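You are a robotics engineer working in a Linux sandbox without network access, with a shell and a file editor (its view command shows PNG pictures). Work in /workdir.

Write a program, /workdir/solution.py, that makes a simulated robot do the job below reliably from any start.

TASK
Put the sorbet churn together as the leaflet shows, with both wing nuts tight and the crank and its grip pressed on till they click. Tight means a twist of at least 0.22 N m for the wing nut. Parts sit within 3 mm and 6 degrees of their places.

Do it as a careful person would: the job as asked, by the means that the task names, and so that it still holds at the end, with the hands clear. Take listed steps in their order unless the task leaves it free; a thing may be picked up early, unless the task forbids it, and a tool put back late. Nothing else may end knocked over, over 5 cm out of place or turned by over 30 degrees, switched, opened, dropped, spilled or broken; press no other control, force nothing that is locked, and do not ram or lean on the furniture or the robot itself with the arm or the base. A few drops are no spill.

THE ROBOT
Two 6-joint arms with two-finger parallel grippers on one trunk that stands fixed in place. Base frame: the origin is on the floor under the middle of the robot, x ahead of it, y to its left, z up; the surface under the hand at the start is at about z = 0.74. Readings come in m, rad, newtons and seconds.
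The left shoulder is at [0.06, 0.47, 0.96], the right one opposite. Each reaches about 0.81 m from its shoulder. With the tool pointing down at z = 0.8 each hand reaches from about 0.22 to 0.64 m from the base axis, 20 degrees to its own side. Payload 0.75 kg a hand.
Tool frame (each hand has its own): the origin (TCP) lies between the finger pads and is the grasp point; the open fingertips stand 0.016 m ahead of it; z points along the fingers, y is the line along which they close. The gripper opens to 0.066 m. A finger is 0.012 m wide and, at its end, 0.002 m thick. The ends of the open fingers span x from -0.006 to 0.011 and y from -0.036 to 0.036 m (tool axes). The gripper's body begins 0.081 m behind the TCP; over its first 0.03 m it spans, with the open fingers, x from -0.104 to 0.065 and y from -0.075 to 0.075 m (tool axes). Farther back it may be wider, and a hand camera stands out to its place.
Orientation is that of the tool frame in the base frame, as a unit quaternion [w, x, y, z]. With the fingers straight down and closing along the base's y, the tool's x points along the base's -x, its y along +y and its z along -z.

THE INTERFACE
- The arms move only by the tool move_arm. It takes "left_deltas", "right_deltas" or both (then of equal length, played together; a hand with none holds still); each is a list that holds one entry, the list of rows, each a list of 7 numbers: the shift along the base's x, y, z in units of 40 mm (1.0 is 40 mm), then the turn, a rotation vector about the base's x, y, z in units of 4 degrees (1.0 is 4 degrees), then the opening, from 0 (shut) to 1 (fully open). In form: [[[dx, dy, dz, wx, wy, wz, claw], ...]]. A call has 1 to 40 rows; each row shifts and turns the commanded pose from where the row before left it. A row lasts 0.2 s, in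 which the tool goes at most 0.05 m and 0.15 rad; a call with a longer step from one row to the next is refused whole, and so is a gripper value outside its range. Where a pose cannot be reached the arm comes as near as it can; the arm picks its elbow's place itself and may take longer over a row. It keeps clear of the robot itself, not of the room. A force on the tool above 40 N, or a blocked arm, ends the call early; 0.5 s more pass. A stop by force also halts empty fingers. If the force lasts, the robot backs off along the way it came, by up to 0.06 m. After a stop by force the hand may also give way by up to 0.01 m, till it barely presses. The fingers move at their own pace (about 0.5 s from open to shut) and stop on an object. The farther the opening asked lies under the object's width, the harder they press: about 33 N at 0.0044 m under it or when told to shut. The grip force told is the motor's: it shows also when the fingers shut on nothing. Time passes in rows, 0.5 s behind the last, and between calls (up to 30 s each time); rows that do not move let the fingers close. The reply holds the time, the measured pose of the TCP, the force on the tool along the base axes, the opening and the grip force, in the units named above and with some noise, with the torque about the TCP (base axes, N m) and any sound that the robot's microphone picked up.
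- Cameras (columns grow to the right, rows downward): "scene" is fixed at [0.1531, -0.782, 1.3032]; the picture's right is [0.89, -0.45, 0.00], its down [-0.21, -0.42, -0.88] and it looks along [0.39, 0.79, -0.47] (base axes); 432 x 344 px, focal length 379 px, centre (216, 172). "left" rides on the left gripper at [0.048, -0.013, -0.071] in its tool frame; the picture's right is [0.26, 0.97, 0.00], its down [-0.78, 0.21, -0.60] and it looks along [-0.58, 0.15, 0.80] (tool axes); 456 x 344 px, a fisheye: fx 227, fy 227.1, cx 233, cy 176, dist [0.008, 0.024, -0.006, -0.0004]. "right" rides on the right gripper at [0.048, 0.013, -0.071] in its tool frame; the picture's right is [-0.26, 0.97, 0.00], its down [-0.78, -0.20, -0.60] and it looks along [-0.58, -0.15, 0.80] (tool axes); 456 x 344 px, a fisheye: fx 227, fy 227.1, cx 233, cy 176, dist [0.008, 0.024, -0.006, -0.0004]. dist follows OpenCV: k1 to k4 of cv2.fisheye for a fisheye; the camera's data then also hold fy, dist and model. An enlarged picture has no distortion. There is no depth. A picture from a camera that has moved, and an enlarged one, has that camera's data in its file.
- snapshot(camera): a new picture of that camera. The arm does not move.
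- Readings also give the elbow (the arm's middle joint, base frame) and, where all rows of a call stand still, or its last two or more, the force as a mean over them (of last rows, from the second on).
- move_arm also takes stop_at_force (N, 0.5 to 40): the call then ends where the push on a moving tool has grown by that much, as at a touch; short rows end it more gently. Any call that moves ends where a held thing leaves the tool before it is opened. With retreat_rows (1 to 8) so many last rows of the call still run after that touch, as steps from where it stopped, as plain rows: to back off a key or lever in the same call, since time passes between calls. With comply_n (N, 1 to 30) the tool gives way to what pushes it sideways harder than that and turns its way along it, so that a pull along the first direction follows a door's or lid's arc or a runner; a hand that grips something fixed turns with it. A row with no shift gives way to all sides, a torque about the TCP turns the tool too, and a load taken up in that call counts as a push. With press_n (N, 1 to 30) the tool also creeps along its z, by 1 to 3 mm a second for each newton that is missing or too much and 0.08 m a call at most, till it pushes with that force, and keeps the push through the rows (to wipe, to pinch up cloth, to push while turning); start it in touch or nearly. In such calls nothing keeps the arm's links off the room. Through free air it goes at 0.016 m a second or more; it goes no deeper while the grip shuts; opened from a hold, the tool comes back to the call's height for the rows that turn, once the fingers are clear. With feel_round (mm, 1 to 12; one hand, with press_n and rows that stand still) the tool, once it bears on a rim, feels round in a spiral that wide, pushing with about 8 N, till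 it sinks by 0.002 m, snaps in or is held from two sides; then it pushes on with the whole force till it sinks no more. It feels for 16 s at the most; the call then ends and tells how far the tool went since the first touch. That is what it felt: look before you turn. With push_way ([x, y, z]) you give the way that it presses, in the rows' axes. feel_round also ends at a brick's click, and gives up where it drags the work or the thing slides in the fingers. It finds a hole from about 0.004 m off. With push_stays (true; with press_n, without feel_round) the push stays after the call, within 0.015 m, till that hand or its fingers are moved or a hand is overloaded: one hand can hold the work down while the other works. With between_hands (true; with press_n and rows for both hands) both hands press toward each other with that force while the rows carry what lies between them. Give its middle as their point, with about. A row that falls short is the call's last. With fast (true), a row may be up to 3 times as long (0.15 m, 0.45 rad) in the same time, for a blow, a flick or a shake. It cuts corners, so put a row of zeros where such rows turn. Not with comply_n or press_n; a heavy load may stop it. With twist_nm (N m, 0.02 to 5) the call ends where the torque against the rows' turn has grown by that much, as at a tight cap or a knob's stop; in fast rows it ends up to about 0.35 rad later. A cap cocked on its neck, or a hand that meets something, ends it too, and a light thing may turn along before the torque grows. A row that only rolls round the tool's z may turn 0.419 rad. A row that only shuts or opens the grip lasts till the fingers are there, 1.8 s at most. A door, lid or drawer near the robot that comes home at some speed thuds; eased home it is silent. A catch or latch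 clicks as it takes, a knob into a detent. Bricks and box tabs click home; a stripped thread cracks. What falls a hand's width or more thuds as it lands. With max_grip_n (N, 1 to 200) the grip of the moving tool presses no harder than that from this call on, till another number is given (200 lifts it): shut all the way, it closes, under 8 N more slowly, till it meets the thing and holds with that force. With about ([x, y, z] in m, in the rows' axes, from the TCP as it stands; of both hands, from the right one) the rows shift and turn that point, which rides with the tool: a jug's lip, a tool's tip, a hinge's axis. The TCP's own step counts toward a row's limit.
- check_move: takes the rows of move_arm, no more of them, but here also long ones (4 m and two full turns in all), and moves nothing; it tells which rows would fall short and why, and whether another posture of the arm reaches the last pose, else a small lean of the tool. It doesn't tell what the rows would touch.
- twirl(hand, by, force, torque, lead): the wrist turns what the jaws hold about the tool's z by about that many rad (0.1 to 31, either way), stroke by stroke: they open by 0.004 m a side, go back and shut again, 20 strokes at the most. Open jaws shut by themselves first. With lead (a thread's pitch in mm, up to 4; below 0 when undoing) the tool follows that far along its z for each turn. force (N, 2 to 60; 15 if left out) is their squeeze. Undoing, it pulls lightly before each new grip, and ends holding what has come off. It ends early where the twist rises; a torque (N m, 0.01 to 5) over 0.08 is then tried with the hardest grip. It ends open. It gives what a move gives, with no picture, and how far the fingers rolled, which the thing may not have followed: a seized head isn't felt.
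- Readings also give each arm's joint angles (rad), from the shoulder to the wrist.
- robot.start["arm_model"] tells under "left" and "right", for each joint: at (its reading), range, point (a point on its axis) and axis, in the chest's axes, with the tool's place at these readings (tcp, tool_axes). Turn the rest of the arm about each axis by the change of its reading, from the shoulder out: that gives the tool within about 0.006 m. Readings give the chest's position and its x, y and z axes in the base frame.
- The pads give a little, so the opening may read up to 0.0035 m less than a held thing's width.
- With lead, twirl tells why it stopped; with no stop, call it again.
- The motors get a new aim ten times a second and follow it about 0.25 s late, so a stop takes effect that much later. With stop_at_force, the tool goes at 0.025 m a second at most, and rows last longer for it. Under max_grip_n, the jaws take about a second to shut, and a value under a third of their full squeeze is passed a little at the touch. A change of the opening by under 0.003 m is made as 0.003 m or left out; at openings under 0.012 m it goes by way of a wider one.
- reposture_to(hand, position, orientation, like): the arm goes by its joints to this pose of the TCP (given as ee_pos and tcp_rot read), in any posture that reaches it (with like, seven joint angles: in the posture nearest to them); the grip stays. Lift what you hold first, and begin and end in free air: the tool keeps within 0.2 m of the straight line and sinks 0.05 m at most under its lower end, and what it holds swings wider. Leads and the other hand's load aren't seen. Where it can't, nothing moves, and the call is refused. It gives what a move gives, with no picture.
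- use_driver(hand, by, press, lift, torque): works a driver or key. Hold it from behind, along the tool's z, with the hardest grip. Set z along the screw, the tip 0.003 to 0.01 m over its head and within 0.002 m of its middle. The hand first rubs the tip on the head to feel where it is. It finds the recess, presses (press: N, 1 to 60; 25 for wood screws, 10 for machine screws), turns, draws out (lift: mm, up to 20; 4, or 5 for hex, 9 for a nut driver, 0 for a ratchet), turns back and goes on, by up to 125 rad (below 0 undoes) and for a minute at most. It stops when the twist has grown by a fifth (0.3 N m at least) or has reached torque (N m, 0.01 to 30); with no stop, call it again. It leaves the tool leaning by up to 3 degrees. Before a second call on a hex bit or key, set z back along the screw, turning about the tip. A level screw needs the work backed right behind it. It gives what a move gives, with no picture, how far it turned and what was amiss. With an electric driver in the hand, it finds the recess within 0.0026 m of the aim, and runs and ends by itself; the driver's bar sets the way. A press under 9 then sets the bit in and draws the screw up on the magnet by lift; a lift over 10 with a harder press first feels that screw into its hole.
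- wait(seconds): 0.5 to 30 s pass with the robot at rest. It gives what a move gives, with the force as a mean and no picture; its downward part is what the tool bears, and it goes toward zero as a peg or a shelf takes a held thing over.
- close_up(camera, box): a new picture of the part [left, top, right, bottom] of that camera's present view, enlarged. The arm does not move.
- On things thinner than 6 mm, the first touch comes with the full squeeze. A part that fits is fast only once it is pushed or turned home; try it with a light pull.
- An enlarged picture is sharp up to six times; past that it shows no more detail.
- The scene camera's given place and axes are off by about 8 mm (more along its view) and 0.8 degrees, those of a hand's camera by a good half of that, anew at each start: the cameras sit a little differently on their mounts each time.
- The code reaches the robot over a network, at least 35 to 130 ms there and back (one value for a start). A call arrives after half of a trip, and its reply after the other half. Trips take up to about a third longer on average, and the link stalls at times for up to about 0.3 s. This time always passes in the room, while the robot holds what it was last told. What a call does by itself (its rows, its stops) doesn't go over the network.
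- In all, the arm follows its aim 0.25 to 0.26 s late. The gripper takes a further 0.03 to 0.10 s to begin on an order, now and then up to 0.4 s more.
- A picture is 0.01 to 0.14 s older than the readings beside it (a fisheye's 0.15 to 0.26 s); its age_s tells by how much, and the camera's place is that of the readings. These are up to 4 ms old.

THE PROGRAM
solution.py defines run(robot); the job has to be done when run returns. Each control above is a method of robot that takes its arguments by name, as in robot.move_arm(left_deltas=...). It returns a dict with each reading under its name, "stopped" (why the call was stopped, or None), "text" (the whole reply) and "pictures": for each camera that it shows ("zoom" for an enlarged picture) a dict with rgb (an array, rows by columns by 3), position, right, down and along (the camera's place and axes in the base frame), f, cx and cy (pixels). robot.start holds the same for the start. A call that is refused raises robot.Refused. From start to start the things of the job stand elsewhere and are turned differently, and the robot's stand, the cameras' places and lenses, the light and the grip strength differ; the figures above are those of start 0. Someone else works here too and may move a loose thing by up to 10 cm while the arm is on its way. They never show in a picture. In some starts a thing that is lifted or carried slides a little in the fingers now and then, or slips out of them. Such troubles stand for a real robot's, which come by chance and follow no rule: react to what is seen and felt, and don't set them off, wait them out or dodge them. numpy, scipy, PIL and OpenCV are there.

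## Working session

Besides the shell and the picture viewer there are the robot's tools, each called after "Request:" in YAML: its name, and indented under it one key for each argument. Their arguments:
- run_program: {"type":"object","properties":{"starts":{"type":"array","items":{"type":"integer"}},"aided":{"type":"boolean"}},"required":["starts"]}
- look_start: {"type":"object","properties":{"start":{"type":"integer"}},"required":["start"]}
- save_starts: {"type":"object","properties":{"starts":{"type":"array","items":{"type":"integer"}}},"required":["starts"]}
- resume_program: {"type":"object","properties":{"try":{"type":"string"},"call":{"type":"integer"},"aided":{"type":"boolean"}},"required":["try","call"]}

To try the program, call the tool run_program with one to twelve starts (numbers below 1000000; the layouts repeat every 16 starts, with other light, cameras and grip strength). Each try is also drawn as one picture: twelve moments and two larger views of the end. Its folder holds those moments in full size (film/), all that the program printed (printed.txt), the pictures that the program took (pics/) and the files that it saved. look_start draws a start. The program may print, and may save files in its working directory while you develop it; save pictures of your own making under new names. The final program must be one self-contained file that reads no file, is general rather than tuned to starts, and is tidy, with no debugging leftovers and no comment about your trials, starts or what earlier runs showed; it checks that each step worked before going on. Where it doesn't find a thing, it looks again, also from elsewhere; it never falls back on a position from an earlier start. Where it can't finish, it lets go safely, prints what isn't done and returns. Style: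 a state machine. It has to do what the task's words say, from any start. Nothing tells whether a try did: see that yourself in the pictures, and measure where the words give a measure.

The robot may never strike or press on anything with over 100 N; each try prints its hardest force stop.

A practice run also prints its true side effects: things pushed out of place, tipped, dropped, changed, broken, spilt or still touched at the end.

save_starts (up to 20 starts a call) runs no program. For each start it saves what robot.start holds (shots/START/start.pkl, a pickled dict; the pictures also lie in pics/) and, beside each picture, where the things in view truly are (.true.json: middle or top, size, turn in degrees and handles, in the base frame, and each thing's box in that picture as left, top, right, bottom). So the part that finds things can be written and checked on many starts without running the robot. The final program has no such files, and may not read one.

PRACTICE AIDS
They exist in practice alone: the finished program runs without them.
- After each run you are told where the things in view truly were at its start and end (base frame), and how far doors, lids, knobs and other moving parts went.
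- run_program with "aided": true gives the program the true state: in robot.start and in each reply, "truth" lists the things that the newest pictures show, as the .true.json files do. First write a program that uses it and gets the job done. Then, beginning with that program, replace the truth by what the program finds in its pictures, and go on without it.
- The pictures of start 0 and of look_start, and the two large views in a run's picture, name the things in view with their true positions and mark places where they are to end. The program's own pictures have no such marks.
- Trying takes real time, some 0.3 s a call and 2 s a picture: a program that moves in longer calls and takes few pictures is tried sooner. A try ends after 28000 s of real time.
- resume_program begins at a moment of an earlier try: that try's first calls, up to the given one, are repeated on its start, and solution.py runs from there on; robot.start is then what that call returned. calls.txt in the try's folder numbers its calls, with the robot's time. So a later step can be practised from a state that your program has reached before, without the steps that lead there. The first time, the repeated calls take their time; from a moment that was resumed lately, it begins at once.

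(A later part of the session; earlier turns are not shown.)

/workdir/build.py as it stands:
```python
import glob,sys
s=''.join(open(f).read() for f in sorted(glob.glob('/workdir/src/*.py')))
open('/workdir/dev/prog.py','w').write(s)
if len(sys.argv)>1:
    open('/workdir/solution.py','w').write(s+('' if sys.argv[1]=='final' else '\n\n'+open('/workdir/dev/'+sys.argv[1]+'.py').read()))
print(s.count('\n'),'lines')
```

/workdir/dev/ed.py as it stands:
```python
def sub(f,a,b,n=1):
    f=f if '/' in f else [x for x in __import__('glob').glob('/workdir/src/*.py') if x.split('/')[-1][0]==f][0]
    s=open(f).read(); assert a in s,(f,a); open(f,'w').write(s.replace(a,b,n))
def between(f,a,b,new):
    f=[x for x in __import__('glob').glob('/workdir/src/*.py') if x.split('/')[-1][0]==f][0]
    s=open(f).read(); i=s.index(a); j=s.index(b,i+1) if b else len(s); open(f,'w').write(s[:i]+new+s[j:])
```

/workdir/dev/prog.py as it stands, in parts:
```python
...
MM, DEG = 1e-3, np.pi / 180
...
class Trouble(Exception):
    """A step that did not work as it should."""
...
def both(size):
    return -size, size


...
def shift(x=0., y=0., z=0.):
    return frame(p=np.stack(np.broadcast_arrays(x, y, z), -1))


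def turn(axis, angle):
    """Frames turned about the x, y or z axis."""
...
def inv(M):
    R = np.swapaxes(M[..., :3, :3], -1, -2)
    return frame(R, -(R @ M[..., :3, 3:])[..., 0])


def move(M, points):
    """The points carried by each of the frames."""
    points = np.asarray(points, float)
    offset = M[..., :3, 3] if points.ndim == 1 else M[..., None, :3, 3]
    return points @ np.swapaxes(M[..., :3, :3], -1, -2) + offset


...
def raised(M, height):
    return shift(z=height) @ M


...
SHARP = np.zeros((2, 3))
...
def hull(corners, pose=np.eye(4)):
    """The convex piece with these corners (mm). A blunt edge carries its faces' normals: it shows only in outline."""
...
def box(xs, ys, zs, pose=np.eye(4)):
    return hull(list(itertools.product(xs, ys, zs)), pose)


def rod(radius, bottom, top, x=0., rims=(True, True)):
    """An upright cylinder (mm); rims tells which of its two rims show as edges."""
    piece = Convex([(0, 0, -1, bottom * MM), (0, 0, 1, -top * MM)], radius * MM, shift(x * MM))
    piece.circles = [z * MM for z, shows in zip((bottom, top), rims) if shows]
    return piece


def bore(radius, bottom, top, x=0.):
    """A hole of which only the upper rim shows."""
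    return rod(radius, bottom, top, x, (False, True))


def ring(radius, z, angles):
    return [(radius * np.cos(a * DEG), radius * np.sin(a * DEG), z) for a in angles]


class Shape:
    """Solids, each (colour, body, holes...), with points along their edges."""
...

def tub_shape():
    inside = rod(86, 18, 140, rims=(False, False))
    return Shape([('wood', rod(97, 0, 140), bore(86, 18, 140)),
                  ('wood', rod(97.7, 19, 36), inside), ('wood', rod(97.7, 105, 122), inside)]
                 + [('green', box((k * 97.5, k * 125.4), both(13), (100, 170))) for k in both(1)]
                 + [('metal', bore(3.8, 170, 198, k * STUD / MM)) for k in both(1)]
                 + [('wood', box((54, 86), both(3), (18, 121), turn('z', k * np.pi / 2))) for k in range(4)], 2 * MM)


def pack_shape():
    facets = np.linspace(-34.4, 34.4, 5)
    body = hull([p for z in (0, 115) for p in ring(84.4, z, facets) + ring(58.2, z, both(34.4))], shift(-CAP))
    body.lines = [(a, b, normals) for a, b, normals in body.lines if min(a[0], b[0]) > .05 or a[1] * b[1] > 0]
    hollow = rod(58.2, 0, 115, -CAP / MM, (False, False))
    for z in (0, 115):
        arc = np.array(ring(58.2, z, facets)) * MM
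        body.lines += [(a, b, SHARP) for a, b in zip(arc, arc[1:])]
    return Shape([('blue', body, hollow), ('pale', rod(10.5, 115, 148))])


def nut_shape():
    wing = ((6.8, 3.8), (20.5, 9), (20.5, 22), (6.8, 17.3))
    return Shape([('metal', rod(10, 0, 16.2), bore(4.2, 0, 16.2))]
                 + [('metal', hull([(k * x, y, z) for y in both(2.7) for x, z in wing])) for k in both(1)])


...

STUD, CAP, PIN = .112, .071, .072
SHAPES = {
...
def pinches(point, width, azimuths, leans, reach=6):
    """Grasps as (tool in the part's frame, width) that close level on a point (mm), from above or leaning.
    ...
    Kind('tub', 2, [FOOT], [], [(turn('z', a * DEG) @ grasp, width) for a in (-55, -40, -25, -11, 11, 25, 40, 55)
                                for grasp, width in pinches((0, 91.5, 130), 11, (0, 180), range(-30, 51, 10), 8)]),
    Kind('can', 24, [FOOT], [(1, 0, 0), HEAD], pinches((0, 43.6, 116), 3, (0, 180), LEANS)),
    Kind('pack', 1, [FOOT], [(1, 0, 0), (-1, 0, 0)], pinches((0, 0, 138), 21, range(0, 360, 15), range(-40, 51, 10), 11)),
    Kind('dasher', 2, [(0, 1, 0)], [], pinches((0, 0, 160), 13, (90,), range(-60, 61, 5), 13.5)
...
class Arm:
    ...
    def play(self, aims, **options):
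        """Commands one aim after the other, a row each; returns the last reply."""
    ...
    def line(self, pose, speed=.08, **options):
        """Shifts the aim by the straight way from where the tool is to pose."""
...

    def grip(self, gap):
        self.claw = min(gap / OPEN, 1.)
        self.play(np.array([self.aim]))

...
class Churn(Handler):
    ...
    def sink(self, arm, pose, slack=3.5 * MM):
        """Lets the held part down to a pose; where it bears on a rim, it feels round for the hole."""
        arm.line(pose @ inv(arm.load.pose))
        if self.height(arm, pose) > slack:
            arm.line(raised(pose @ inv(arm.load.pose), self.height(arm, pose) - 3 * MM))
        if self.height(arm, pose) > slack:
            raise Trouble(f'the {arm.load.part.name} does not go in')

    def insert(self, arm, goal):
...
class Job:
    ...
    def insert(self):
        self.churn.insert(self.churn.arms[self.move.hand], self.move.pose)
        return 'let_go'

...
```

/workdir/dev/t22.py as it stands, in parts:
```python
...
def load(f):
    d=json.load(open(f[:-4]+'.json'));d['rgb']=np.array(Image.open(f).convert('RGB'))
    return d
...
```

```bash
cd /workdir; cat src/h_churn.py src/i_job.py; for f in dev/e2.py dev/cfg.py dev/hook.py dev/lg.sh dev/ed.py dev/off.py dev/tune.py dev/sim.py; do echo "#### $f"; cat $f; done
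```

```text
# ---------------------------------------------------------------------------------------------------- assembly

Seat = collections.namedtuple('Seat', 'on z entry stations guide')
# For each part: what it sits on and how high (mm); the height over that seat at which it enters something and those
# by which it goes on down; and the thing by which it is lined up.
SEATS = {'can': Seat('tub', 18, 130, (118, 98, 55, 25, 14, 5), 'tub'),
         'pack': Seat('tub', 18, 130, (115, 96, 55, 20, 8, 4), 'tub'),
         'dasher': Seat('can', 4, 130, (112, 95, 55, 25, 14, 5), 'tub'),
         'lid': Seat('can', 120, 82, (75, 66, 56, 35, 14, 10, 3), 'dasher'),
         'bridge': Seat('tub', 170, 50, (42, 34, 31, 22, 12, 3), 'tub'),
         'bush': Seat('bridge', 2, 48, (41, 32, 23, 13, 4), 'dasher'),
         'nut': Seat('tub', 197, 1, (), 'tub'), 'crank': Seat('dasher', 180, 18, (12,), 'dasher'),
         'grip': Seat('crank', 9, 27, (21, 12), 'crank')}
CLEAR = 16 * MM
RELATIVE = (2, 2, 2, .3, .3, .5)


class Churn(Handler):
    """Fits the parts into the tub. The idle hand's camera watches from the side."""

    def __init__(self, robot):
        super().__init__(robot)
        self.posts = {}

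    def base(self, name, tub):
        """The pose of the part of that name in the churn: as measured, or as it is to be in a tub at that pose."""
        if name == 'tub':
            return tub
        part, seat = self.named(name)[0], SEATS[name]
        return part.pose if part.fitted else raised(self.base(seat.on, tub), seat.z * MM)

    def seats(self, name, tub):
        """The free places for a part in the churn."""
        below = self.base(SEATS[name].on, tub)
        axis = below @ shift(z=SEATS[name].z * MM)
        spins = turn('z', np.arange(0, 2 * np.pi / len(KINDS[name].alike) - .01, 15 * DEG))
        if name == 'pack':
            places = axis @ turn('z', np.arange(45, 360, 90) * DEG) @ shift(CAP)
        elif name == 'nut':
            places = np.concatenate([axis @ shift(k * STUD) @ spins for k in both(1)])
        elif name == 'crank':
            places = axis @ turn('z', np.arange(4) * np.pi / 2)
        elif name == 'bridge':
            places = axis[None]
        else:
            places = axis @ shift(PIN * (name == 'grip')) @ spins
        taken = [part.pose for part in self.named(name) if part.fitted]
        return np.array([place for place in places if all(norm((place - other)[:2, 3]) > .04 for other in taken)])

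    def plan(self, part, early=False):
        """The next move of a part; an early one only takes it out of the tub's way."""
        room = stop_room = goal_room = self.room(part)
        tub = self.tub.pose
        if early:
            tub = self.tub_goal()
            ghost = move(tub @ inv(self.tub.pose), self.tub.skin)
            stop_room, goal_room = Room(room.heights, [ghost]), Room(self.ground, [ghost])
        rests = part.kind.usual + [np.eye(4)] * (part.name == 'grip')
        grasps = part.kind.grasps
        suited = (grasps[:, 2, 2] < -.999) & (abs(grasps[:, 1, 1]) > .999) if part.name == 'nut' else True
        return cheapest_move(part, self.seats(part.name, tub), SEATS[part.name].entry * MM + CLEAR, suited,
                             lambda: self.stops(part, rests), (room, stop_room, goal_room), early)

    def watch(self, arm):
        """Takes the idle arm to where its camera sees the churn from the side."""
        tub, q = self.posts.get(arm.hand, (None, None))
        if tub is None or norm((tub - self.tub.pose)[:3, 3]) > .02:
            target, side = move(self.tub.pose, (0, 0, .18)), np.array([-.2, -SIDE[arm.hand], .7])
            tall = Room(self.room().heights, [move(self.tub.pose, lattice(both(130), both(130), (290, 300), 4))])
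            q, stray = tall.vantages(arm, target, .42, side, .15, self.rng)
            q = q[(stray + .3 * norm(q[:, 3:] - (0, 1, 0))).argmin()]
            self.posts[arm.hand] = self.tub.pose, q
        if abs(arm.q - q).max() > .06:
            self.travel(arm, q)

    def gauge(self, part, guess, covariance, guide):
        """Fits a part in both cameras' pictures, each tied to the guide's place by what it shows of the guide."""
        points = move(guess, part.shape.points)
        near = move(guide.pose, guide.shape.points)
        near = near[norm(near - points.mean(0)) < max(2.5 * part.shape.radius, .08)]
        pictures = []
        for arm in self.arms.values():
            picture, other = arm.look(np.r_[points, near]), self.other(arm)
            picture.fingers += fingers(other.tool, other.gap) + [(BODY, other.tool)]
            fit = Fit(guide.shape, guide.pose, doubt(guide.pose, RELATIVE, guess), [picture],
                      self.others(guide, part) + [(part.shape, guess)])
            if fit.quality > LEAST_QUALITY[guide.name]:
                picture.anchor(guide.pose, fit)
                pictures.append(picture)
        if not pictures:
            raise Lost(guide)
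        return Fit(part.shape, guess, covariance, pictures, self.others(part))

    def gauge_load(self, arm):
        load = arm.load
        guess = arm.tool @ load.pose
        fit = self.gauge(load.part, guess, doubt(guess, (2, 2, 2, 2, 3, 3), arm.tool), self.named(SEATS[load.part.name].guide)[0])
        if fit.quality < LEAST_QUALITY[load.part.name]:
            raise Trouble(f'the {load.part.name} does not sit in the fingers as it should')
        load.pose = inv(arm.tool) @ fit.pose

    def height(self, arm, goal):
        """How far the held part is over a pose."""
        return (arm.tool @ arm.load.pose - goal)[2, 3]

    def way_in(self, part, goal):
        """The poses by which a part goes down to its seat; the first is just over where it enters."""
        seat = SEATS[part.name]
        heights = np.array([seat.entry + 5, *seat.stations]) * MM
        poses = raised(goal, heights)
        if part.name == 'pack':
            poses = poses @ shift(np.interp(heights, (.008, .02), (-.5, -3.5)) * MM)
        if part.name == 'lid':
            top = move(self.named('dasher')[0].pose, (0, 0, .198))
            poses[:, :2, 3] += np.outer(np.interp(heights, (.035, .075), (0, 1)), (top - goal[:3, 3])[:2])
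        return poses

    def line_up(self, arm, pose):
        """Brings the held part to a pose by sight, from a safe height over it."""
        self.watch(self.other(arm))
        self.travel(arm, inverse(arm.hand, raised(pose @ inv(arm.load.pose), CLEAR)))
        for height in (5 * MM, 0, 0):
            before = arm.load.pose
            self.gauge_load(arm)
            arm.settle(raised(pose @ inv(arm.load.pose), height), arm.load.pose[:3, 3], (1 if height else .5) * MM)
            if not height and norm(offset(before, arm.load.pose) * (1, 1, 1, .05, .05, .05)) < 1.5 * MM:
                break

    def sink(self, arm, pose, slack=3.5 * MM):
        """Lets the held part down to a pose; where it bears on a rim, it feels round for the hole."""
        arm.line(pose @ inv(arm.load.pose))
        if self.height(arm, pose) > slack:
            arm.line(raised(pose @ inv(arm.load.pose), self.height(arm, pose) - 3 * MM))
        if self.height(arm, pose) > slack:
            raise Trouble(f'the {arm.load.part.name} does not go in')

    def insert(self, arm, goal):
        poses = self.way_in(arm.load.part, goal)
        self.line_up(arm, poses[0])
        for pose in poses[1:]:
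            self.sink(arm, pose)
            if arm.load.part.name == 'pack' and pose[2, 3] - goal[2, 3] < 5 * MM:
                arm.settle(pose @ inv(arm.load.pose), arm.load.pose[:3, 3])
        self.sink(arm, raised(goal, -4 * MM), 7 * MM)

    def check(self, part):
        """Measures a part where it has been let go, and tells how far it is from its nearest seat."""
        fit = self.gauge(part, part.pose, doubt(part.pose, (2, 2, 2, 2, 2, 3)), self.tub)
        if fit.quality < LEAST_QUALITY[part.name]:
            raise Lost(part)
        part.put(fit.pose)
        seats = (self.seats(part.name, self.tub.pose)[:, None] @ part.kind.alike).reshape(-1, 4, 4)
        return min((offset(seat, part.pose) for seat in seats), key=lambda miss: norm(miss * (1, 1, 1, .05, .05, .05)))


# --------------------------------------------------------------------------------------------------------- job

ORDER = ('can', 'pack', 'dasher', 'lid', 'bridge', 'bush', 'nut', 'crank', 'grip')


class Job:
    """The state machine. Each state is a method that returns the name of the next one."""

    def __init__(self, robot):
        self.churn, self.state, self.move = Churn(robot), 'survey', None

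    def step(self):
        try:
            self.state = getattr(self, self.state)()
        except Lost as lost:
            print(lost)
            near = lost.part.middle
            lost.part.put(None)
            self.churn.search(near)
            self.state = 'choose'

    def survey(self):
        self.churn.survey(self.churn.calibrate())
        return 'choose'

    def choose(self):
        churn = self.churn
        if not any(part.fitted for part in churn.parts) and not churn.tub_is_handy():
            return 'draw_tub'
        churn.reserved = np.zeros((0, 3))
        for name in ORDER:
            moves = [churn.plan(part) for part in churn.named(name) if not part.fitted]
            if moves:
                return self.begin(moves)
        return None

    def begin(self, moves):
        self.move = min(moves, key=lambda move: move.cost)
        if self.move.cost == np.inf:
            raise Trouble(f'no hand can move the {self.move.part.name}')
        return 'pick'

    def draw_tub(self):
        plan = self.churn.plan_draw()
        self.churn.reserve(*plan[1:])
        parts = self.churn.in_the_way()
        if parts:
            wide = [part for part in parts if part.name in ('can', 'lid')]
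            moves = [self.churn.plan(part, early=True) for part in wide]
            if all(move.cost == np.inf for move in moves):
                moves += [self.churn.plan(part, early=True) for part in parts if part not in wide]
            return self.begin(moves)
        self.churn.draw(*plan)
        return 'choose'

    def pick(self):
        move = self.move
        self.churn.pick(self.churn.use(move.hand, move.part.middle), move.part, move.grasp, move.width)
        return 'insert' if move.is_goal else 'set_down'

    def set_down(self):
        self.churn.set_down(self.churn.use(self.move.hand, self.move.pose[:3, 3]), self.move.pose)
        return 'choose'

    def insert(self):
        self.churn.insert(self.churn.arms[self.move.hand], self.move.pose)
        return 'let_go'

    def let_go(self):
        arm = self.churn.arms[self.move.hand]
        print('height', self.churn.height(arm, self.move.pose) / MM)
        self.churn.release(arm)
        arm.grip(OPEN)
        print('miss', self.churn.check(self.move.part) / ([MM] * 3 + [DEG] * 3))
        self.move.part.fitted = True
        return 'choose'


def run(robot):
    job = Job(robot)
    while job.state:
        job.step()
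#### dev/e2.py
exec(open('/workdir/dev/hook.py').read())
def run(robot):
    robot,job=begin(robot)
    job=job or Job(robot)
    cfg=dict(globals());exec(open('/workdir/dev/cfg.py').read(),cfg)
    b=job.churn
    try:
        cfg.get('prep',lambda job:0)(job)
        while job.state:
            m=job.move
            checkpoint(job,job.state+(f' {m.part.name} {m.hand} cost{m.cost:.1f} lean{slant(-(m.part.pose@m.grasp)[:3,2])/DEG:.0f}/{slant(-(m.pose@m.grasp)[:3,2])/DEG:.0f} {m.part.pose[:2,3]/MM}->{m.pose[:2,3]/MM}' if job.state=='pick' else ''))
            if cfg['stop'](job): break
            job.step()
    except Exception as e:
        import traceback;L(traceback.format_exc());print('CRASH',job.state,repr(e),[(f.name,f.lineno) for f in traceback.extract_tb(e.__traceback__)][-3:])
    if b.bare is not None: showmap(b)
#### dev/cfg.py
def stop(job): return True
def save(name,p,*x): __import__('pickle').dump((p.rgb,p.f,p.lens,p.centre,p.pose,*x),open(name+'.pkl','wb'))
def prep(job):
    b=job.churn
    arm=b.use('right')
    def top(k):
        b.aim(arm,move(b.tub.pose,(0,0,.14)),.3,UP,.08)
        p=arm.look(move(b.tub.pose,lattice(both(90),both(90),(135,140),20)))
        save(f'top{k}',p,b.tub.pose,[q.pose for q in b.named('pack') if q.fitted]);print(truths('pack'),truths('tub'))
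    top(0)
    for k,part in enumerate(q for q in b.named('pack') if q.fitted):
        c,t=grasp_costs(b.room(part),part.kind,part.pose[None],HOVER);g=c[0,0].argmin()
        b.take(arm,part,part.kind.grasps[g],.021)
        out=unit((part.pose-b.tub.pose)[:3,3]*(1,1,0));T=raised(arm.tool,.002)
        arm.line(T)
        for s in (2,4,6,8): arm.line(frame(p=out*s*MM)@T)
        arm.line(raised(arm.tool,-.004))
        b.release(arm);arm.grip(OPEN)
    top(1)
    b.aim(arm,np.array([.745,-.30,.79]),.2,np.array([-1,0,1.]),.15)
    p=arm.look();save('leaf',p)
    for i,y in enumerate((-.26,-.3,-.34)):
        p=arm.look(np.array([.745,y,.79])+lattice(*[both(25)]*3,20));save(f'leaf{i}',p)
#### dev/hook.py
# ---- development harness
import pickle as _pk, os as _os, sys as _sys, time as _time
np.set_printoptions(precision=1, suppress=True, linewidth=200)
class Tap:
    def __init__(s, rb):
        s.rb=rb; s.n=0; s.start=rb.start; s.Refused=rb.Refused; s.truth=rb.start.get('truth'); s.log=open('log.txt','a',buffering=1); s.r=rb.start
    def __getattr__(s, name):
        def call(**kw):
            s.n+=1
            r=getattr(s.rb,name)(**kw)
            if r.get('truth'): s.truth=r['truth']
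            if 'clock' in r and 'left_ee_pos' in r:
                s.r=r
                extra=[l for l in r['text'].split('\n') if l and not l.startswith(('left_','right_','chest','clock','left joint','right joint'))]
                h=kw.get('hand') or ('left' if 'left_deltas' in kw else 'right')
                o={k:v for k,v in kw.items() if 'deltas' not in k}
                if name!='wait' or extra:
                    rows=np.array(kw.get(h+'_deltas',[[[0]*7]])[0])
                    L(f"#{s.n} t{r['clock']:.0f} {name[:4]} {h[0]} {o or ''} n{len(rows)} d{rows[:,:3].sum(0)*40} p{np.array(r[h+'_ee_pos'])*1e3} F{r[h+'_wrist_force']} gap{r[h+'_finger_gap']*1e3:.1f} {r['stopped'] or ''} {extra or ''}")
            return r
        return call
def L(*a): print(*a,file=_tap.log)
def fmt(v): return np.r_[v[:3]/MM,v[3:]/DEG]
_fit0=Fit.__init__;_nfit=[0]
def _fit(s,shape,guess,cov,pictures,others=(),*a,**k):
    _fit0(s,shape,guess,cov,pictures,others,*a,**k)
    name=[n for n,v in SHAPES.items() if v is shape];name=name[0] if name else 'x';_nfit[0]+=1
    L(f"  fit{_nfit[0]} #{_tap.n} {name} q{s.quality:.2f} n{s.count} d{fmt(offset(guess,s.pose))} sd{fmt(np.sqrt(np.diag(s.covariance)))} at{s.pose[:3,3]/MM} y{heading(s.pose[:,0])/DEG:.1f}")
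    ims=[]
    for p in pictures[:2]:
        im=p.rgb.copy()
        for u in p.outline(shape,s.pose,others)[1]: cv2.circle(im,(int(u[0]*16),int(u[1]*16)),10,(255,0,255),-1,cv2.LINE_AA,4)
        ims.append(cv2.copyMakeBorder(im,0,max(0,456-im.shape[0]),0,0,0)[:456])
    if ims: cv2.imwrite(f'fits/{_nfit[0]:03d}_{name}.jpg',np.hstack(ims)[...,::-1])
    if DUMP and name!='tub' or DUMP==2:
        _pk.dump((name,guess,cov,s.pose,[(p.rgb,p.f,p.lens,p.centre,p.pose,[m for _,m in p.fingers],p.slack) for p in pictures],[([n for n,v in SHAPES.items() if v is a][0],b) for a,b in others],a,k),open(f'fits/{_nfit[0]:03d}.pkl','wb'))
Fit.__init__=_fit;DUMP=1
class _P(_pk.Pickler):
    def persistent_id(s,o):
        if o is _tap: return 'robot'
        if isinstance(o,Kind): return 'K'+o.name
        if isinstance(o,Shape): return 'S'+([n for n,v in SHAPES.items() if v is o]+['finger'])[0]
        if isinstance(o,type) and o.__module__==__name__: return 'C'+o.__name__
class _U(_pk.Unpickler):
    def persistent_load(s,k): return _tap if k=='robot' else KINDS[k[1:]] if k[0]=='K' else SHAPES.get(k[1:],FINGER) if k[0]=='S' else globals()[k[1:]]
def checkpoint(job,tag):
    _P(open(f'ck/{_tap.n}.pkl','wb'),2).dump(job);L(f'== {tag} #{_tap.n} cpu{_time.process_time():.0f}')
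def begin(robot):
    global _tap
    for d in('fits','ck'): _os.makedirs(d,exist_ok=True)
    _tap=Tap(robot)
    if robot.start['clock']>0:
        t,n=open('/workdir/resume.txt').read().split();_tap.n=int(n)
        return _tap,_U(open(f'/workdir/runs/{t}/ck/{n}.pkl','rb')).load()
    return _tap,None
TN={'churn tub':'tub','churn can':'can','cold pack':'pack','dasher':'dasher','can lid':'lid','churn bridge':'bridge','brass bush':'bush','wing nut':'nut','crank':'crank','crank grip':'grip'}
def truths(name=None): return [(TN[t['name']],t['centre'],t['yaw'],t['tilt']) for t in _tap.truth or [] if t['name'] in TN and name in(None,TN[t['name']])]
def showmap(b,name='map.png'):
    r=b.room();im=np.dstack([np.clip((r.heights-TABLE)*900,0,255)]*3).astype(np.uint8);im[b.bare&(r.heights<TABLE+.001)]=(0,90,0)
    cv2.imwrite(name,im[60:290,60:420][::-1,::-1])

_line0=Arm.line
def _line(s,pose,*a,**k):
    q0=s.q;l0=s.lead.copy();r=_line0(s,pose,*a,**k)
    L(f"     miss{fmt(s.miss(pose))} want{(inverse(s.hand,pose)-q0)[:3]/DEG} got{(s.q-q0)[:3]/DEG} lead{l0[:3]/DEG}>{s.lead[:3]/DEG}");return r
Arm.line=_line
#### dev/lg.sh
# lg.sh run from-pattern [a]  : log without calls (a: with calls)
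f=$(ls -d /workdir/runs/$1* | head -1)/log.txt
if [ -z "$3" ]; then sed -n "/$2/,\$p" $f | grep -v '^#\|== choose\|== draw_tub'; else sed -n "/$2/,/$3/p" $f; fi | sed 's/  */ /g; s/\[ /[/g; s/ \]/]/g; s/ cpu[0-9]*//; s/ move / /; s/-0\. /0 /g; s/\. / /g; s/\.\]/]/g' | cut -c1-170
#### dev/ed.py
def sub(f,a,b,n=1):
    f=f if '/' in f else [x for x in __import__('glob').glob('/workdir/src/*.py') if x.split('/')[-1][0]==f][0]
    s=open(f).read(); assert a in s,(f,a); open(f,'w').write(s.replace(a,b,n))
def between(f,a,b,new):
    f=[x for x in __import__('glob').glob('/workdir/src/*.py') if x.split('/')[-1][0]==f][0]
    s=open(f).read(); i=s.index(a); j=s.index(b,i+1) if b else len(s); open(f,'w').write(s[:i]+new+s[j:])
#### dev/off.py
# offline: load checkpoints
import pickle,sys,os
exec(open('/workdir/dev/prog.py').read())
np.set_printoptions(precision=1, suppress=True, linewidth=200)
def fmt(v): return np.r_[v[:3]/MM,v[3:]/DEG]
class _U(pickle.Unpickler):
    def persistent_load(s,k): return None if k=='robot' else KINDS[k[1:]] if k[0]=='K' else SHAPES.get(k[1:],FINGER) if k[0]=='S' else globals()[k[1:]]
def ck(t,n): return _U(open(f'/workdir/runs/{t}/ck/{n}.pkl','rb')).load()
def top(chart):
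    tot=0;w=1e-3
    for p,uv,we in chart.views(0): tot=tot+remap(p.rgb,uv)*we[...,None];w=w+we
    return (tot/w[...,None]).astype(np.uint8)
def dump(t,n):
    name,guess,cov,pose,ps,others,a,k=pickle.load(open(f'/workdir/runs/{t}/fits/{n:03d}.pkl','rb'))
    pics=[]
    for rgb,f,lens,centre,P,fing,*rest in ps:
        p=Picture(dict(rgb=rgb,f=f,dist=lens,cx=centre[0]+.5,cy=centre[1]+.5),1);p.pose=P
        p.fingers=[(BODY if i==4 else FINGER,m) for i,m in enumerate(fing)]
        if rest: p.slack=rest[0]
        pics.append(p)
    return name,guess,cov,pose,pics,[(SHAPES[n],m) for n,m in others]
def draw(pic,items,scale=1,others=()):
    im=cv2.resize(pic.rgb,None,fx=scale,fy=scale,interpolation=cv2.INTER_CUBIC)
    for i,(s,M) in enumerate(items):
        for u in (pic.outline(s,M,[a for j,a in enumerate(items) if j!=i]+list(others),3000)[1]+.5)*scale-.5: cv2.circle(im,(int(u[0]*16),int(u[1]*16)),10,(255,0,255),-1,cv2.LINE_AA,4)
    return im
def sheet(ims,cols=3,f='/workdir/v/a.png'):
    h,w=max(i.shape[0] for i in ims),max(i.shape[1] for i in ims)
    ims=[cv2.copyMakeBorder(i,0,h-i.shape[0],0,w-i.shape[1],0) for i in ims];ims+=[ims[0]*0]*(-len(ims)%cols)
    cv2.imwrite(f,np.vstack([np.hstack(ims[i:i+cols]) for i in range(0,len(ims),cols)])[...,::-1])
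#### dev/tune.py
exec(open('/workdir/dev/off.py').read())
import glob
def tune(build,P,data,steps=.5,rounds=1,only=None):
    def score(P):
        s=build(**P);return np.mean([Fit(s,g,doubt(g,(2,2,2,.5,.5,1)),pp,o,coarse=.5*MM).quality for g,pp,o in data])
    for r in range(rounds):
        s=build(**P)
        data[:]=[(Fit(s,g,doubt(g,(3,3,3,1,1,2)),pp,o).pose,pp,o) for g,pp,o in data]
        for k in only or P:
            st=steps.get(k,.5) if isinstance(steps,dict) else steps
            v=[score({**P,k:P[k]+d*st}) for d in(-2,-1,0,1,2)];c=np.polyfit([-2,-1,0,1,2],v,2)
            d=np.clip(-c[1]/2/c[0],-2,2) if c[0]<0 else (np.argmax(v)-2)
            print(k,P[k],'->',round(P[k]+d*st,2),(np.array(v)*1000).round().tolist(),flush=True);P[k]=round(P[k]+d*st,2)
    return P
def dumps(runs,name,least=.3):
    for run in runs:
        for f in sorted(glob.glob(f'/workdir/runs/{run}/fits/*_{name}.jpg')):
            n=int(os.path.basename(f)[:3])
            if os.path.exists(f'/workdir/runs/{run}/fits/{n:03d}.pkl'): yield run,n,dump(run,n)
#### dev/sim.py
# planning-only simulation on the 16 layouts
exec(open('/workdir/dev/off.py').read())
import json,time,traceback
TN={'churn tub':'tub','churn can':'can','cold pack':'pack','dasher':'dasher','can lid':'lid','churn bridge':'bridge','brass bush':'bush','wing nut':'nut','crank':'crank','crank grip':'grip'}
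def things(s):
    D={}
    for c in('scene','left','right'):
        for t in json.load(open(f'/workdir/shots/{s}/pics/000_{c}.true.json'))['things']: D[t['name']+str(t['centre'])]=t
    return list(D.values())
class Rb:
    def __init__(s,n): s.start=pickle.load(open(f'/workdir/shots/{n}/start.pkl','rb'))
def play(s,aims,**o): s.aim=aims[-1];s.read=aims[-1] if not s.load or s.load.part.name!='tub' else aims[-1]; s.gap=s.claw*OPEN if s.claw else s.want;s.force=np.zeros(3);return {'stopped':None,'text':''}
Arm.play=play
_take=Handler.take
def take(s,arm,part,grasp,width): arm.want=width;_take(s,arm,part,grasp,width)
Handler.take=take
Handler.sight=lambda *a,**k:None
Handler.feel=lambda *a,**k:None
Churn.gauge_load=lambda *a,**k:None
def draw_(s,hand,grasp,poses):
    arm=s.use(hand);s.take(arm,s.tub,grasp,.011);arm.play(poses[-1:]@grasp);s.release(arm);s.tub.put(poses[-1]);s.aim(arm,s.tub.middle,.3,np.array([-.4,-.4*SIDE[hand],1]));LOG.append(f'draw{hand[0]}{len(poses)}')
Handler.draw=draw_
def build(n,rng):
    job=Job(Rb(n));b=job.churn
    for t in things(n):
        nm=TN.get(t['name'])
        if not nm: continue
        K=KINDS[nm];y=t['yaw']*DEG;rest=K.usual[0]
        if nm=='crank': rest=K.usual[rng.integers(1,3)] if t['tilt']>45 else K.usual[0]
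        if nm=='pack': y-=np.pi/2
        if nm=='dasher': y+=-np.pi/2-heading(rest[:,2])
        if nm in('grip','crank'): y=rng.uniform(0,7)
        P=turn('z',y)@rest;m=move(P,K.shape.middle);P=shift(t['centre'][0]-m[0],t['centre'][1]-m[1],TABLE)@P
        [p for p in b.named(nm) if p.pose is None][0].put(P)
    fp=np.concatenate([p.skin for p in b.standing()]);b.front=fp[:,0].min()-.02;x,y=np.moveaxis(Room.PLACES,-1,0)
    far=max(fp[fp[:,1]<-.03,0].max()+.02,b.front+.42)
    un=np.uint8(((abs(x-b.front-.2)<.115)&(abs(y-min(-.555,fp[:,1].min()-.125))<.1))|((x>far)&(abs(y+.2)<.24))|(x>b.front+.56)|(y<-.72))
    b.ground=b.with_robot(TABLE-.002+un*np.minimum(.02+1.6*cv2.distanceTransform(un,cv2.DIST_L2,3)*Room.STEP,.27))
    b.bare=(un==0)&(x>b.front)&(y<fp[:,1].max()+.02)
    for p in b.missing(): p.fitted=True;p.put(shift(5,5,0))
    b.parts=[p for p in b.parts if not p.fitted]
    job.state='choose';return job
def let_go(s):
    arm=s.churn.arms[s.move.hand];s.churn.release(arm);s.move.part.put(s.move.pose if s.move.part.name!='nut' else raised(s.move.pose,-.015));s.move.part.fitted=True;return 'choose'
def ins(s):
    arm=s.churn.arms[s.move.hand];c=s.churn;c.watch(c.other(arm));c.travel(arm,inverse(arm.hand,raised(s.move.pose@inv(arm.load.pose),SEATS[s.move.part.name].rise*MM)));arm.line(s.move.pose@inv(arm.load.pose));return let_go(s)
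Job.insert=ins
if __name__=='__main__':
  for n in ([int(a) for a in sys.argv[1:]] or range(16)):
    job=build(n%16,np.random.default_rng(n));LOG=[];t=time.process_time()
    try:
        for _ in range(150):
            if not job.state: break
            if job.state=='pick':
                m=job.move;LOG.append(f"{m.part.name[:2]}{m.hand[0].upper()}{slant(-(m.part.pose@m.grasp)[:3,2])/DEG:.0f}{'>' if m.is_goal else '_'}{slant(-(m.pose@m.grasp)[:3,2])/DEG:.0f}")
            job.state=getattr(job,job.state)()
    except Exception as e:
        LOG.append('!!'+job.state+' '+repr(e))
        if not isinstance(e,Trouble): traceback.print_exc()
    print(n,f'{time.process_time()-t:.0f}s',' '.join(LOG),flush=True)
```

```bash
cd /workdir; cat > /tmp/e.py <<'EOF'
exec(open('/workdir/dev/ed.py').read())
between('b','def tub_shape','def nut_shape','''def tub_shape():
    inside = rod(85.5, 18, 140, rims=(False, False))
    return Shape([('wood', rod(96.3, 0, 140), bore(85.5, 18, 140)),
                  ('wood', rod(97.4, 18.5, 36), inside), ('wood', rod(97.4, 105, 122), inside)]
                 + [('green', box((k * 97.6, k * 125.1), both(12.8), (100, 170))) for k in both(1)]
                 + [('metal', bore(3.7, 170, 198, k * STUD / MM)) for k in both(1)]
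                 + [('wood', box((54.5, 85.5), both(2.9), (18, 120), turn('z', k * np.pi / 2))) for k in range(4)], 2 * MM)


def pack_shape():
    facets = np.linspace(-36.1, 36.1, 9)
    body = hull([p for z in (0, 114.5) for p in ring(81.9, z, facets) + ring(55.3, z, both(36.1))], shift(-CAP))
    body.lines = [(a, b, normals) for a, b, normals in body.lines if min(a[0], b[0]) > .05 or a[1] * b[1] > 0]
    hollow = rod(55.3, 0, 114.5, -CAP / MM, (False, False))
    for z in (0, 114.5):
        arc = np.array(ring(55.3, z, facets)) * MM
        body.lines += [(a, b, SHARP) for a, b in zip(arc, arc[1:])]
    return Shape([('blue', body, hollow), ('pale', rod(10.1, 114.5, 148.2))])


''')
sub('b','.112, .071, .072','.112, .068, .072')
sub('b',"pinches((0, 0, 138), 21,","pinches((0, 0, 138), 20.5,")
sub('b',"pinches((0, 91.5, 130)","pinches((0, 91, 130)")
sub('h','''        if part.name == 'pack':
            poses = poses @ shift(np.interp(heights, (.008, .02), (-.5, -3.5)) * MM)
''','')
EOF
python3 /tmp/e.py; python3 build.py e2; ls runs | tail -30; grep -n '==' runs/017_start2/log.txt | head -30; ls runs/017_start2/ck runs/013_start2/ck; ls dev/t2*.py; cat dev/t28.py
```

```text
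1743 lines
002_start1
003_start0
004_start0
005_start0
006_start0
007_start13
007_start15
007_start5
007_start7
008_start13
008_start15
008_start5
009_start0
009_start15
010_start0
010_start5
011_start0
012_start0
012_start2
013_start0
013_start2
014_start0
014_start2
015_start0
015_start2
016_start2
017_start2
018_start2
1:== choose #231 cpu1
2:== pick can right cost0.0 lean0/0 [ 306.8 -358. ]->[376.8 -96.7] #231 cpu1
15:== insert #241 cpu1
46:== let_go #261 cpu2
54:== choose #267 cpu2
55:== pick pack right cost0.0 lean1/0 [ 458.2 -228.1]->[ 393.5 -165.7] #267 cpu3
68:== insert #277 cpu3
116:== let_go #304 cpu4
124:== choose #310 cpu4
125:== pick pack right cost0.0 lean0/0 [ 493.6 -275.3]->[ 307.8 -113.4] #310 cpu5
138:== insert #320 cpu5
172:== let_go #340 cpu6
180:== choose #346 cpu6
181:== pick pack right cost0.7 lean20/20 [ 456.5 -444.6]->[445.8 -79.9] #346 cpu6
194:== insert #356 cpu7
runs/013_start2/ck:
0.pkl
117.pkl
131.pkl
141.pkl
152.pkl
162.pkl
173.pkl
183.pkl
195.pkl
205.pkl
231.pkl
242.pkl
270.pkl
275.pkl
289.pkl
315.pkl
320.pkl
331.pkl
361.pkl
366.pkl
377.pkl
404.pkl
409.pkl
421.pkl

runs/017_start2/ck:
231.pkl
241.pkl
261.pkl
267.pkl
277.pkl
304.pkl
310.pkl
320.pkl
340.pkl
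346.pkl
356.pkl
dev/t2.py
dev/t20.py
dev/t21.py
dev/t22.py
dev/t23.py
dev/t24.py
dev/t25.py
dev/t26.py
dev/t27.py
dev/t28.py
exec(open('/workdir/dev/off.py').read())
np.set_printoptions(precision=2)
for s,(run,g) in enumerate((('014_start0',0),('014_start0',1),('014_start2',0),('014_start2',1))):
    log=pickle.load(open(f'/workdir/runs/{run}/fr.pkl','rb'))
    L=log[45*g:45*g+45];qa=np.array([l[1] for l in L])/DEG
    qj=(np.array([np.delete(l[-1]['right_joint angles'],2) for l in L])+np.array([l[4] for l in L]))/2/DEG
    out=[]
    for j in range(6):
        def res(p):
            c,w,k=p;step=np.diff(qa[:,j]);ww=w-k*np.maximum(abs(step)-.4,0)
            return np.clip(qj[:-1,j],qa[1:,j]-c-np.maximum(ww,0),qa[1:,j]-c+np.maximum(ww,0))-qj[1:,j]
        p=least_squares(res,[np.mean(qa[:,j]-qj[:,j]),.2,0]).x;r=res(p);sm=np.arange(1,45)%3>0
        out.append(f'j{j} w{p[1]:.2f} k{p[2]:.2f} res{r[sm].std():.2f}/{r[~sm].std():.2f}')
    print(run,g,' | '.join(out))
    if s==0:
        for k in range(3,21): print((qa[k]-qa[k-1]),(qj[k]-qj[k-1]),(qa[k]-qj[k])-np.mean(qa-qj,0))
```

```bash
cd /workdir; sh dev/lg.sh 017_start2 '== insert #356' 'zzzz' | tail -45
```

```text
 fit37 #360 tub q0.53 n367 d[-3.3 2.7 -4.6 0.6 0.8 0.2] sd[0.3 0.4 0.5 0.1 0.1 0.2] at[373.6 -94 735.1] y148.8
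 fit38 #360 pack q0.49 n465 d[0.3 2.7 -0.8 0.3 0 4.2] sd[0.3 0.3 0.4 0.2 0.2 0.2] at[443.5 -77.6 900.4] y18.1
#361 t466 r n2 d[-8.3 -7.7 8.6] p[440.5 -88.3 1049.7] F[18.3, 14.4, 2.9] gap20.0 
 miss[-1.5 0.2 -0.1 0 0.1 -0.3] want[0.8 -3 5.6] got[0.7 -2.9 5.4] lead[0.2 0.9 -0.4]>[0.2 -0.9 0.4]
#362 t466 r n1 d[-1.5 0.2 -0.1] p[438.4 -88.3 1049.9] F[17.7, 16.4, 2.9] gap20.0 
 miss[0.6 0.2 -0.3 0.2 0.4 -0] want[0.2 -0.2 0.2] got[0.3 -0.4 0.5] lead[0.2 -0.9 0.4]>[0.2 -0.8 0.4]
 fit39 #364 tub q0.57 n138 d[-0.3 -1.7 0.6 0.1 0.2 0.2] sd[0.6 0.6 0.5 0.3 0.3 0.2] at[376.6 -98.5 740.3] y148.8
 fit40 #365 tub q0.53 n381 d[-3.3 2.8 -4.7 0.6 0.8 0.2] sd[0.3 0.4 0.5 0.1 0.1 0.2] at[373.5 -93.9 735.1] y148.8
 fit41 #365 pack q0.48 n476 d[-0.2 0.4 -2.1 0.1 -0.2 2.8] sd[0.2 0.3 0.4 0.2 0.2 0.2] at[442.6 -81 896.1] y16.4
#366 t469 r n1 d[2.1 1.2 -12.6] p[438.4 -89.4 1047.4] F[7.0, 6.5, 4.1] gap20.3 
 miss[0.8 1.1 -0.6 -0.1 0 -0] want[0.1 0.2 0.2] got[0.1 -0.1 0.6] lead[0.2 -0.8 0.4]>[0.2 0.5 0.4]
#367 t470 r n1 d[1.8 2.1 0.3] p[438.6 -88.7 1048.9] F[-12.6, -13.2, -9.6] gap20.3 
 miss[0.6 0.4 -2 -0.1 0.1 0] want[0.1 0.3 -0.4] got[0.1 0.1 -0.4] lead[0.2 0.5 0.4]>[0.2 0.8 -0.4]
#368 t471 r n1 d[1.3 0.7 -1.8] p[438.8 -88 1046.9] F[-12.6, -13.0, -9.4] gap20.3 
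 miss[0.4 -0.3 0 0 -0.1 -0] want[0 0.3 -0] got[0 0.3 -0.1] lead[0.2 0.8 -0.4]>[0.1 0.9 -0.3]
#369 t471 r n1 d[0.5 -1.5 -0.5] p[438.9 -87.9 1046.9] F[-4.8, -4.3, -3.8] gap20.3 
 miss[0.3 -0.4 0 -0.1 0 -0] want[0 0 0.1] got[0 -0.1 0.1] lead[0.1 0.9 -0.3]>[0 0.7 -0.1]
 fit42 #371 tub q0.55 n150 d[-0.4 -1.6 0.9 0.1 0.1 0.2] sd[0.6 0.6 0.5 0.2 0.3 0.2] at[376.5 -98.3 740.6] y148.9
 fit43 #372 tub q0.50 n254 d[-3.1 3.1 -4.4 0.6 0.7 0.2] sd[0.4 0.5 0.6 0.1 0.1 0.2] at[373.8 -93.7 735.3] y148.8
 fit44 #372 pack q0.46 n468 d[0.3 -0.2 -0.4 0 0 -0] sd[0.3 0.3 0.4 0.2 0.2 0.2] at[442.4 -80.4 892.5] y13.6
#373 t474 r n2 d[-2.7 -0.9 -16.1] p[438.6 -88.4 1025.2] F[12.0, 9.9, 2.1] gap20.3 
 miss[0.4 0.3 2 0.5 0 0] want[0 -0.2 4] got[0.2 0 4.1] lead[0 0.7 -0.1]>[0.2 -0.1 0.4]
#374 t475 r n2 d[2.1 -1.4 -16.4] p[438.3 -87.8 1004.8] F[13.1, 14.4, 0.9] gap20.3 
 miss[0.9 -0.3 3.4 0.2 0 0.2] want[-0.2 0 3.4] got[0 0.1 3.9] lead[0.2 -0.1 0.4]>[-0.2 -0.2 0.4]
#375 t477 r n5 d[1.2 -0.4 -47.4] p[439.6 -88.9 973.1] F[1.0, 2.1, 3.0] gap20.3 
 miss[-0.1 0.7 -5.8 -0.6 -0.1 0.2] want[-0.2 1 5.6] got[-0.4 0.5 5.4] lead[-0.2 -0.2 0.4]>[-0.2 0.8 0.4]
#376 t478 r n1 d[-0.6 3.6 1] p[440 -89.3 970.8] F[-5.8, -5.5, -2.0] gap20.3 
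 miss[-0.5 1.1 -0.7 0 0.1 0.1] want[0.2 0.4 -0.2] got[0.1 0.3 -0.1] lead[-0.2 0.8 0.4]>[0.2 0.9 -0.4]
Traceback (most recent call last):
 File "solution.py", line 1760, in run
 job.step()
 ~~~~~~~~^^
 File "solution.py", line 1677, in step
 self.state = getattr(self, self.state)()
 ~~~~~~~~~~~~~~~~~~~~~~~~~^^
 File "solution.py", line 1729, in insert
 self.churn.insert(self.churn.arms[self.move.hand], self.move.pose)
 ~~~~~~~~~~~~~~~~~^^^^^^^^^^^^^^^^^^^^^^^^^^^^^^^^^^^^^^^^^^^^^^^^^
 File "solution.py", line 1649, in insert
 self.sink(arm, pose)
 ~~~~~~~~~^^^^^^^^^^^
 File "solution.py", line 1643, in sink
 raise Trouble(f'the {arm.load.part.name} does not go in')
<run_path>.Trouble: the pack does not go in
```

```bash
cd /workdir; cat > /tmp/e.py <<'EOF'
exec(open('/workdir/dev/ed.py').read())
sub('d','''    def grip(self, gap):''','''    def press(self, force, **options):
        """Pushes straight down with that force."""
        return self.play(np.array([self.aim] * 5), press_n=force, push_way=[0, 0, -1], **options)

    def grip(self, gap):''')
between('h','    def sink(','    def insert(','''    def sink(self, arm, pose, slack=3 * MM):
        """Lets the held part down to a pose; where it bears on a rim, it feels round for the hole."""
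        arm.line(pose @ inv(arm.load.pose))
        for _ in range(2):
            height = self.height(arm, pose)
            if height > slack and arm.force[2] < 12:
                arm.line(raised(pose @ inv(arm.load.pose), max(height - 5 * MM, 0)))
        if self.height(arm, pose) > slack:
            arm.press(10, feel_round=4)
        if self.height(arm, pose) > slack:
            raise Trouble(f'the {arm.load.part.name} does not go in')

''')
sub('h','''        for pose in poses[1:]:
            self.sink(arm, pose)
''','''        for pose in poses[1:]:
            if self.height(arm, pose) < 0:
                continue
            self.sink(arm, pose)
''')
EOF
python3 /tmp/e.py; cat > dev/cfg.py <<'EOF'
def stop(job): return job.state=='insert' and job.move.part.name=='nut'
def prep(job): job.state='choose'
EOF
python3 build.py e2; echo "017_start2 346" > resume.txt
```

```text
1753 lines
```

Request:
resume_program:
  try: "017_start2"
  call: 346
  aided: true

```text
start 2: the program ran to its end; ended at 565 s after 101 calls; force stops 0; side effects: churn dasher is still touched; picture: runs/019_start2/film.png
truly, at the start (base frame, m): churn tub middle [0.518, 0.066, 0.839], turned -89.0 degrees; churn can middle [0.293, -0.095, 0.804], turned -162.0 degrees; cold pack middle [0.462, -0.13, 0.814], turned 93.0 degrees; cold pack middle [0.297, 0.035, 0.814], turned -94.0 degrees; cold pack middle [0.299, -0.192, 0.814], turned -5.0 degrees; cold pack middle [0.325, 0.171, 0.814], turned 135.0 degrees; dasher middle [0.511, 0.398, 0.747], turned -78.0 degrees; can lid middle [0.563, -0.179, 0.755], turned -173.0 degrees; churn bridge middle [0.482, 0.287, 0.749], turned -177.0 degrees; brass bush middle [0.361, -0.305, 0.751], turned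 -2.0 degrees; wing nut middle [0.487, -0.384, 0.751], turned -166.0 degrees; wing nut middle [0.551, -0.277, 0.751], turned 4.0 degrees; crank middle [0.477, -0.333, 0.751], turned 179.0 degrees; crank grip middle [0.618, -0.351, 0.754], turned -83.0 degrees
truly, at the end (base frame, m): churn tub middle [0.377, -0.098, 0.839], turned -32.0 degrees; churn can middle [0.378, -0.098, 0.822], turned -163.0 degrees; cold pack middle [0.441, -0.084, 0.832], turned 102.0 degrees; cold pack middle [0.317, -0.112, 0.832], turned -77.0 degrees; cold pack middle [0.394, -0.157, 0.832], turned 14.0 degrees; cold pack middle [0.361, -0.038, 0.832], turned -166.0 degrees; dasher middle [0.391, -0.143, 1.009], turned 16.0 degrees; can lid middle [0.563, -0.179, 0.755], turned -173.0 degrees; churn bridge middle [0.482, 0.287, 0.749], turned -177.0 degrees; brass bush middle [0.361, -0.305, 0.751], turned -2.0 degrees; wing nut middle [0.487, -0.384, 0.751], turned -166.0 degrees; wing nut middle [0.551, -0.277, 0.751], turned 4.0 degrees; crank middle [0.477, -0.333, 0.751], turned 179.0 degrees; crank grip middle [0.618, -0.351, 0.754], turned -83.0 degrees; folded blue t-shirt middle [0.431, -0.555, 0.771], turned -89.0 degrees; folded blue t-shirt middle [0.43, -0.563, 0.75], turned -91.0 degrees
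height -1.2632913302207394
miss [ 1.9 -1.  -0.3  0.1  0.4  0.4]
height 2.1227617782958452
miss [ 0.2 -1.4 -0.2 -0.2 -0.6  0.4]
CRASH insert Trouble('the dasher does not sit in the fingers as it should') [('insert', 1653), ('line_up', 1634), ('gauge_load', 1611)]
```

```bash
cd /workdir; sh dev/lg.sh 019_start2 'pick dasher' 'Traceback' | cut -c1-150; ls runs/019_start2/fits | tail -8
```

```text
== pick dasher left cost4.5 lean45/45 [605.5 420.2]->[377.7 -96.5] #433
#434 t547 l n21 d[42.8 386.4 -162.5] p[393.7 382.8 803.6] F[6.2, -5.7, -7.6] gap29.0 
 fit26 #436 dasher q0.40 n338 d[-0.9 -1.5 2.8 0 -0.4 -0.1] sd[0.2 0.1 0.2 0.2 0.2 0.1] at[604.5 418.7 750.4] y101.9
#437 t550 l n5 d[28.3 3.8 -30] p[419.6 387.3 776.6] F[-4.2, 1.7, 5.8] gap29.0 
 miss[-0.9 -0.2 -0.5 -0.1 0 0.2] want[-2.8 9.5 -3.1] got[-3 9.4 -3.2] lead[-0.2 -0.4 0.4]>[-0.2 0.5 -0.4]
#438 t551 l n2 d[10.9 2.6 -12.5] p[430.2 389.3 763.9] F[-3.8, 2.1, 7.0] gap29.0 
 miss[0.4 0.4 0.4 0.1 -0.2 -0.2] want[-1.5 3.4 -2.3] got[-1.4 3.4 -2.4] lead[-0.2 0.5 -0.4]>[-0.2 0.5 -0.4]
#439 t552 l n1 d[5.9 1.8 -5.2] p[435.6 390.7 758.6] F[-4.8, 1.7, 6.7] gap29.0 
 miss[0.6 0.4 0.2 0.2 0.3 -0.2] want[-0.9 1.5 -1.1] got[-0.7 1.7 -0.9] lead[-0.2 0.5 -0.4]>[-0.2 0.5 -0.4]
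#440 t553 l n1 d[0 0 0] p[436.5 391.1 758.8] F[-5.2, 1.6, 4.4] gap12.5 
#441 t555 l n6 d[-3.6 -0.3 56.9] p[434.8 390.8 810.4] F[7.1, -3.6, -10.7] gap12.7 
 miss[1.4 -0.8 2.7 0 -0.3 -0.2] want[0 -12.3 1.5] got[0 -12 1.6] lead[-0.2 0.5 -0.4]>[-0.2 -0.5 0.4]
 fit27 #443 dasher q0.28 n358 d[1.4 7.3 -14.9 -0.9 4.7 2.2] sd[0.2 0.4 0.6 0.7 0.4 0.2] at[604.5 427.7 788.1] y104.3
== insert #443
#444 t563 l n31 d[-56.7 -481.4 267.7] p[379.4 -90.4 1073.2] F[-11.9, 16.2, -6.6] gap13.0 
 fit28 #445 tub q0.54 n315 d[0.2 -5.1 0.6 0.1 0 0.1] sd[0.4 0.6 0.5 0.1 0.2 0.2] at[377.1 -101.8 740.4] y148.7
 fit29 #447 tub q0.53 n80 d[-1.7 0.3 -0.7 -0.1 0.2 0.3] sd[0.9 1.1 1.3 0.3 0.3 0.3] at[375.2 -96.5 739] y148.9
 fit30 #447 dasher q0.12 n751 d[-4.8 -9.6 2.3 -4 1.8 -0.7] sd[0.4 0.8 0.5 0.5 0.2 0.9] at[372.6 -102.8 901.8] y-166.9
Traceback (most recent call last):
026.pkl
026_dasher.jpg
027.pkl
027_dasher.jpg
028_tub.jpg
029_tub.jpg
030.pkl
030_dasher.jpg
```

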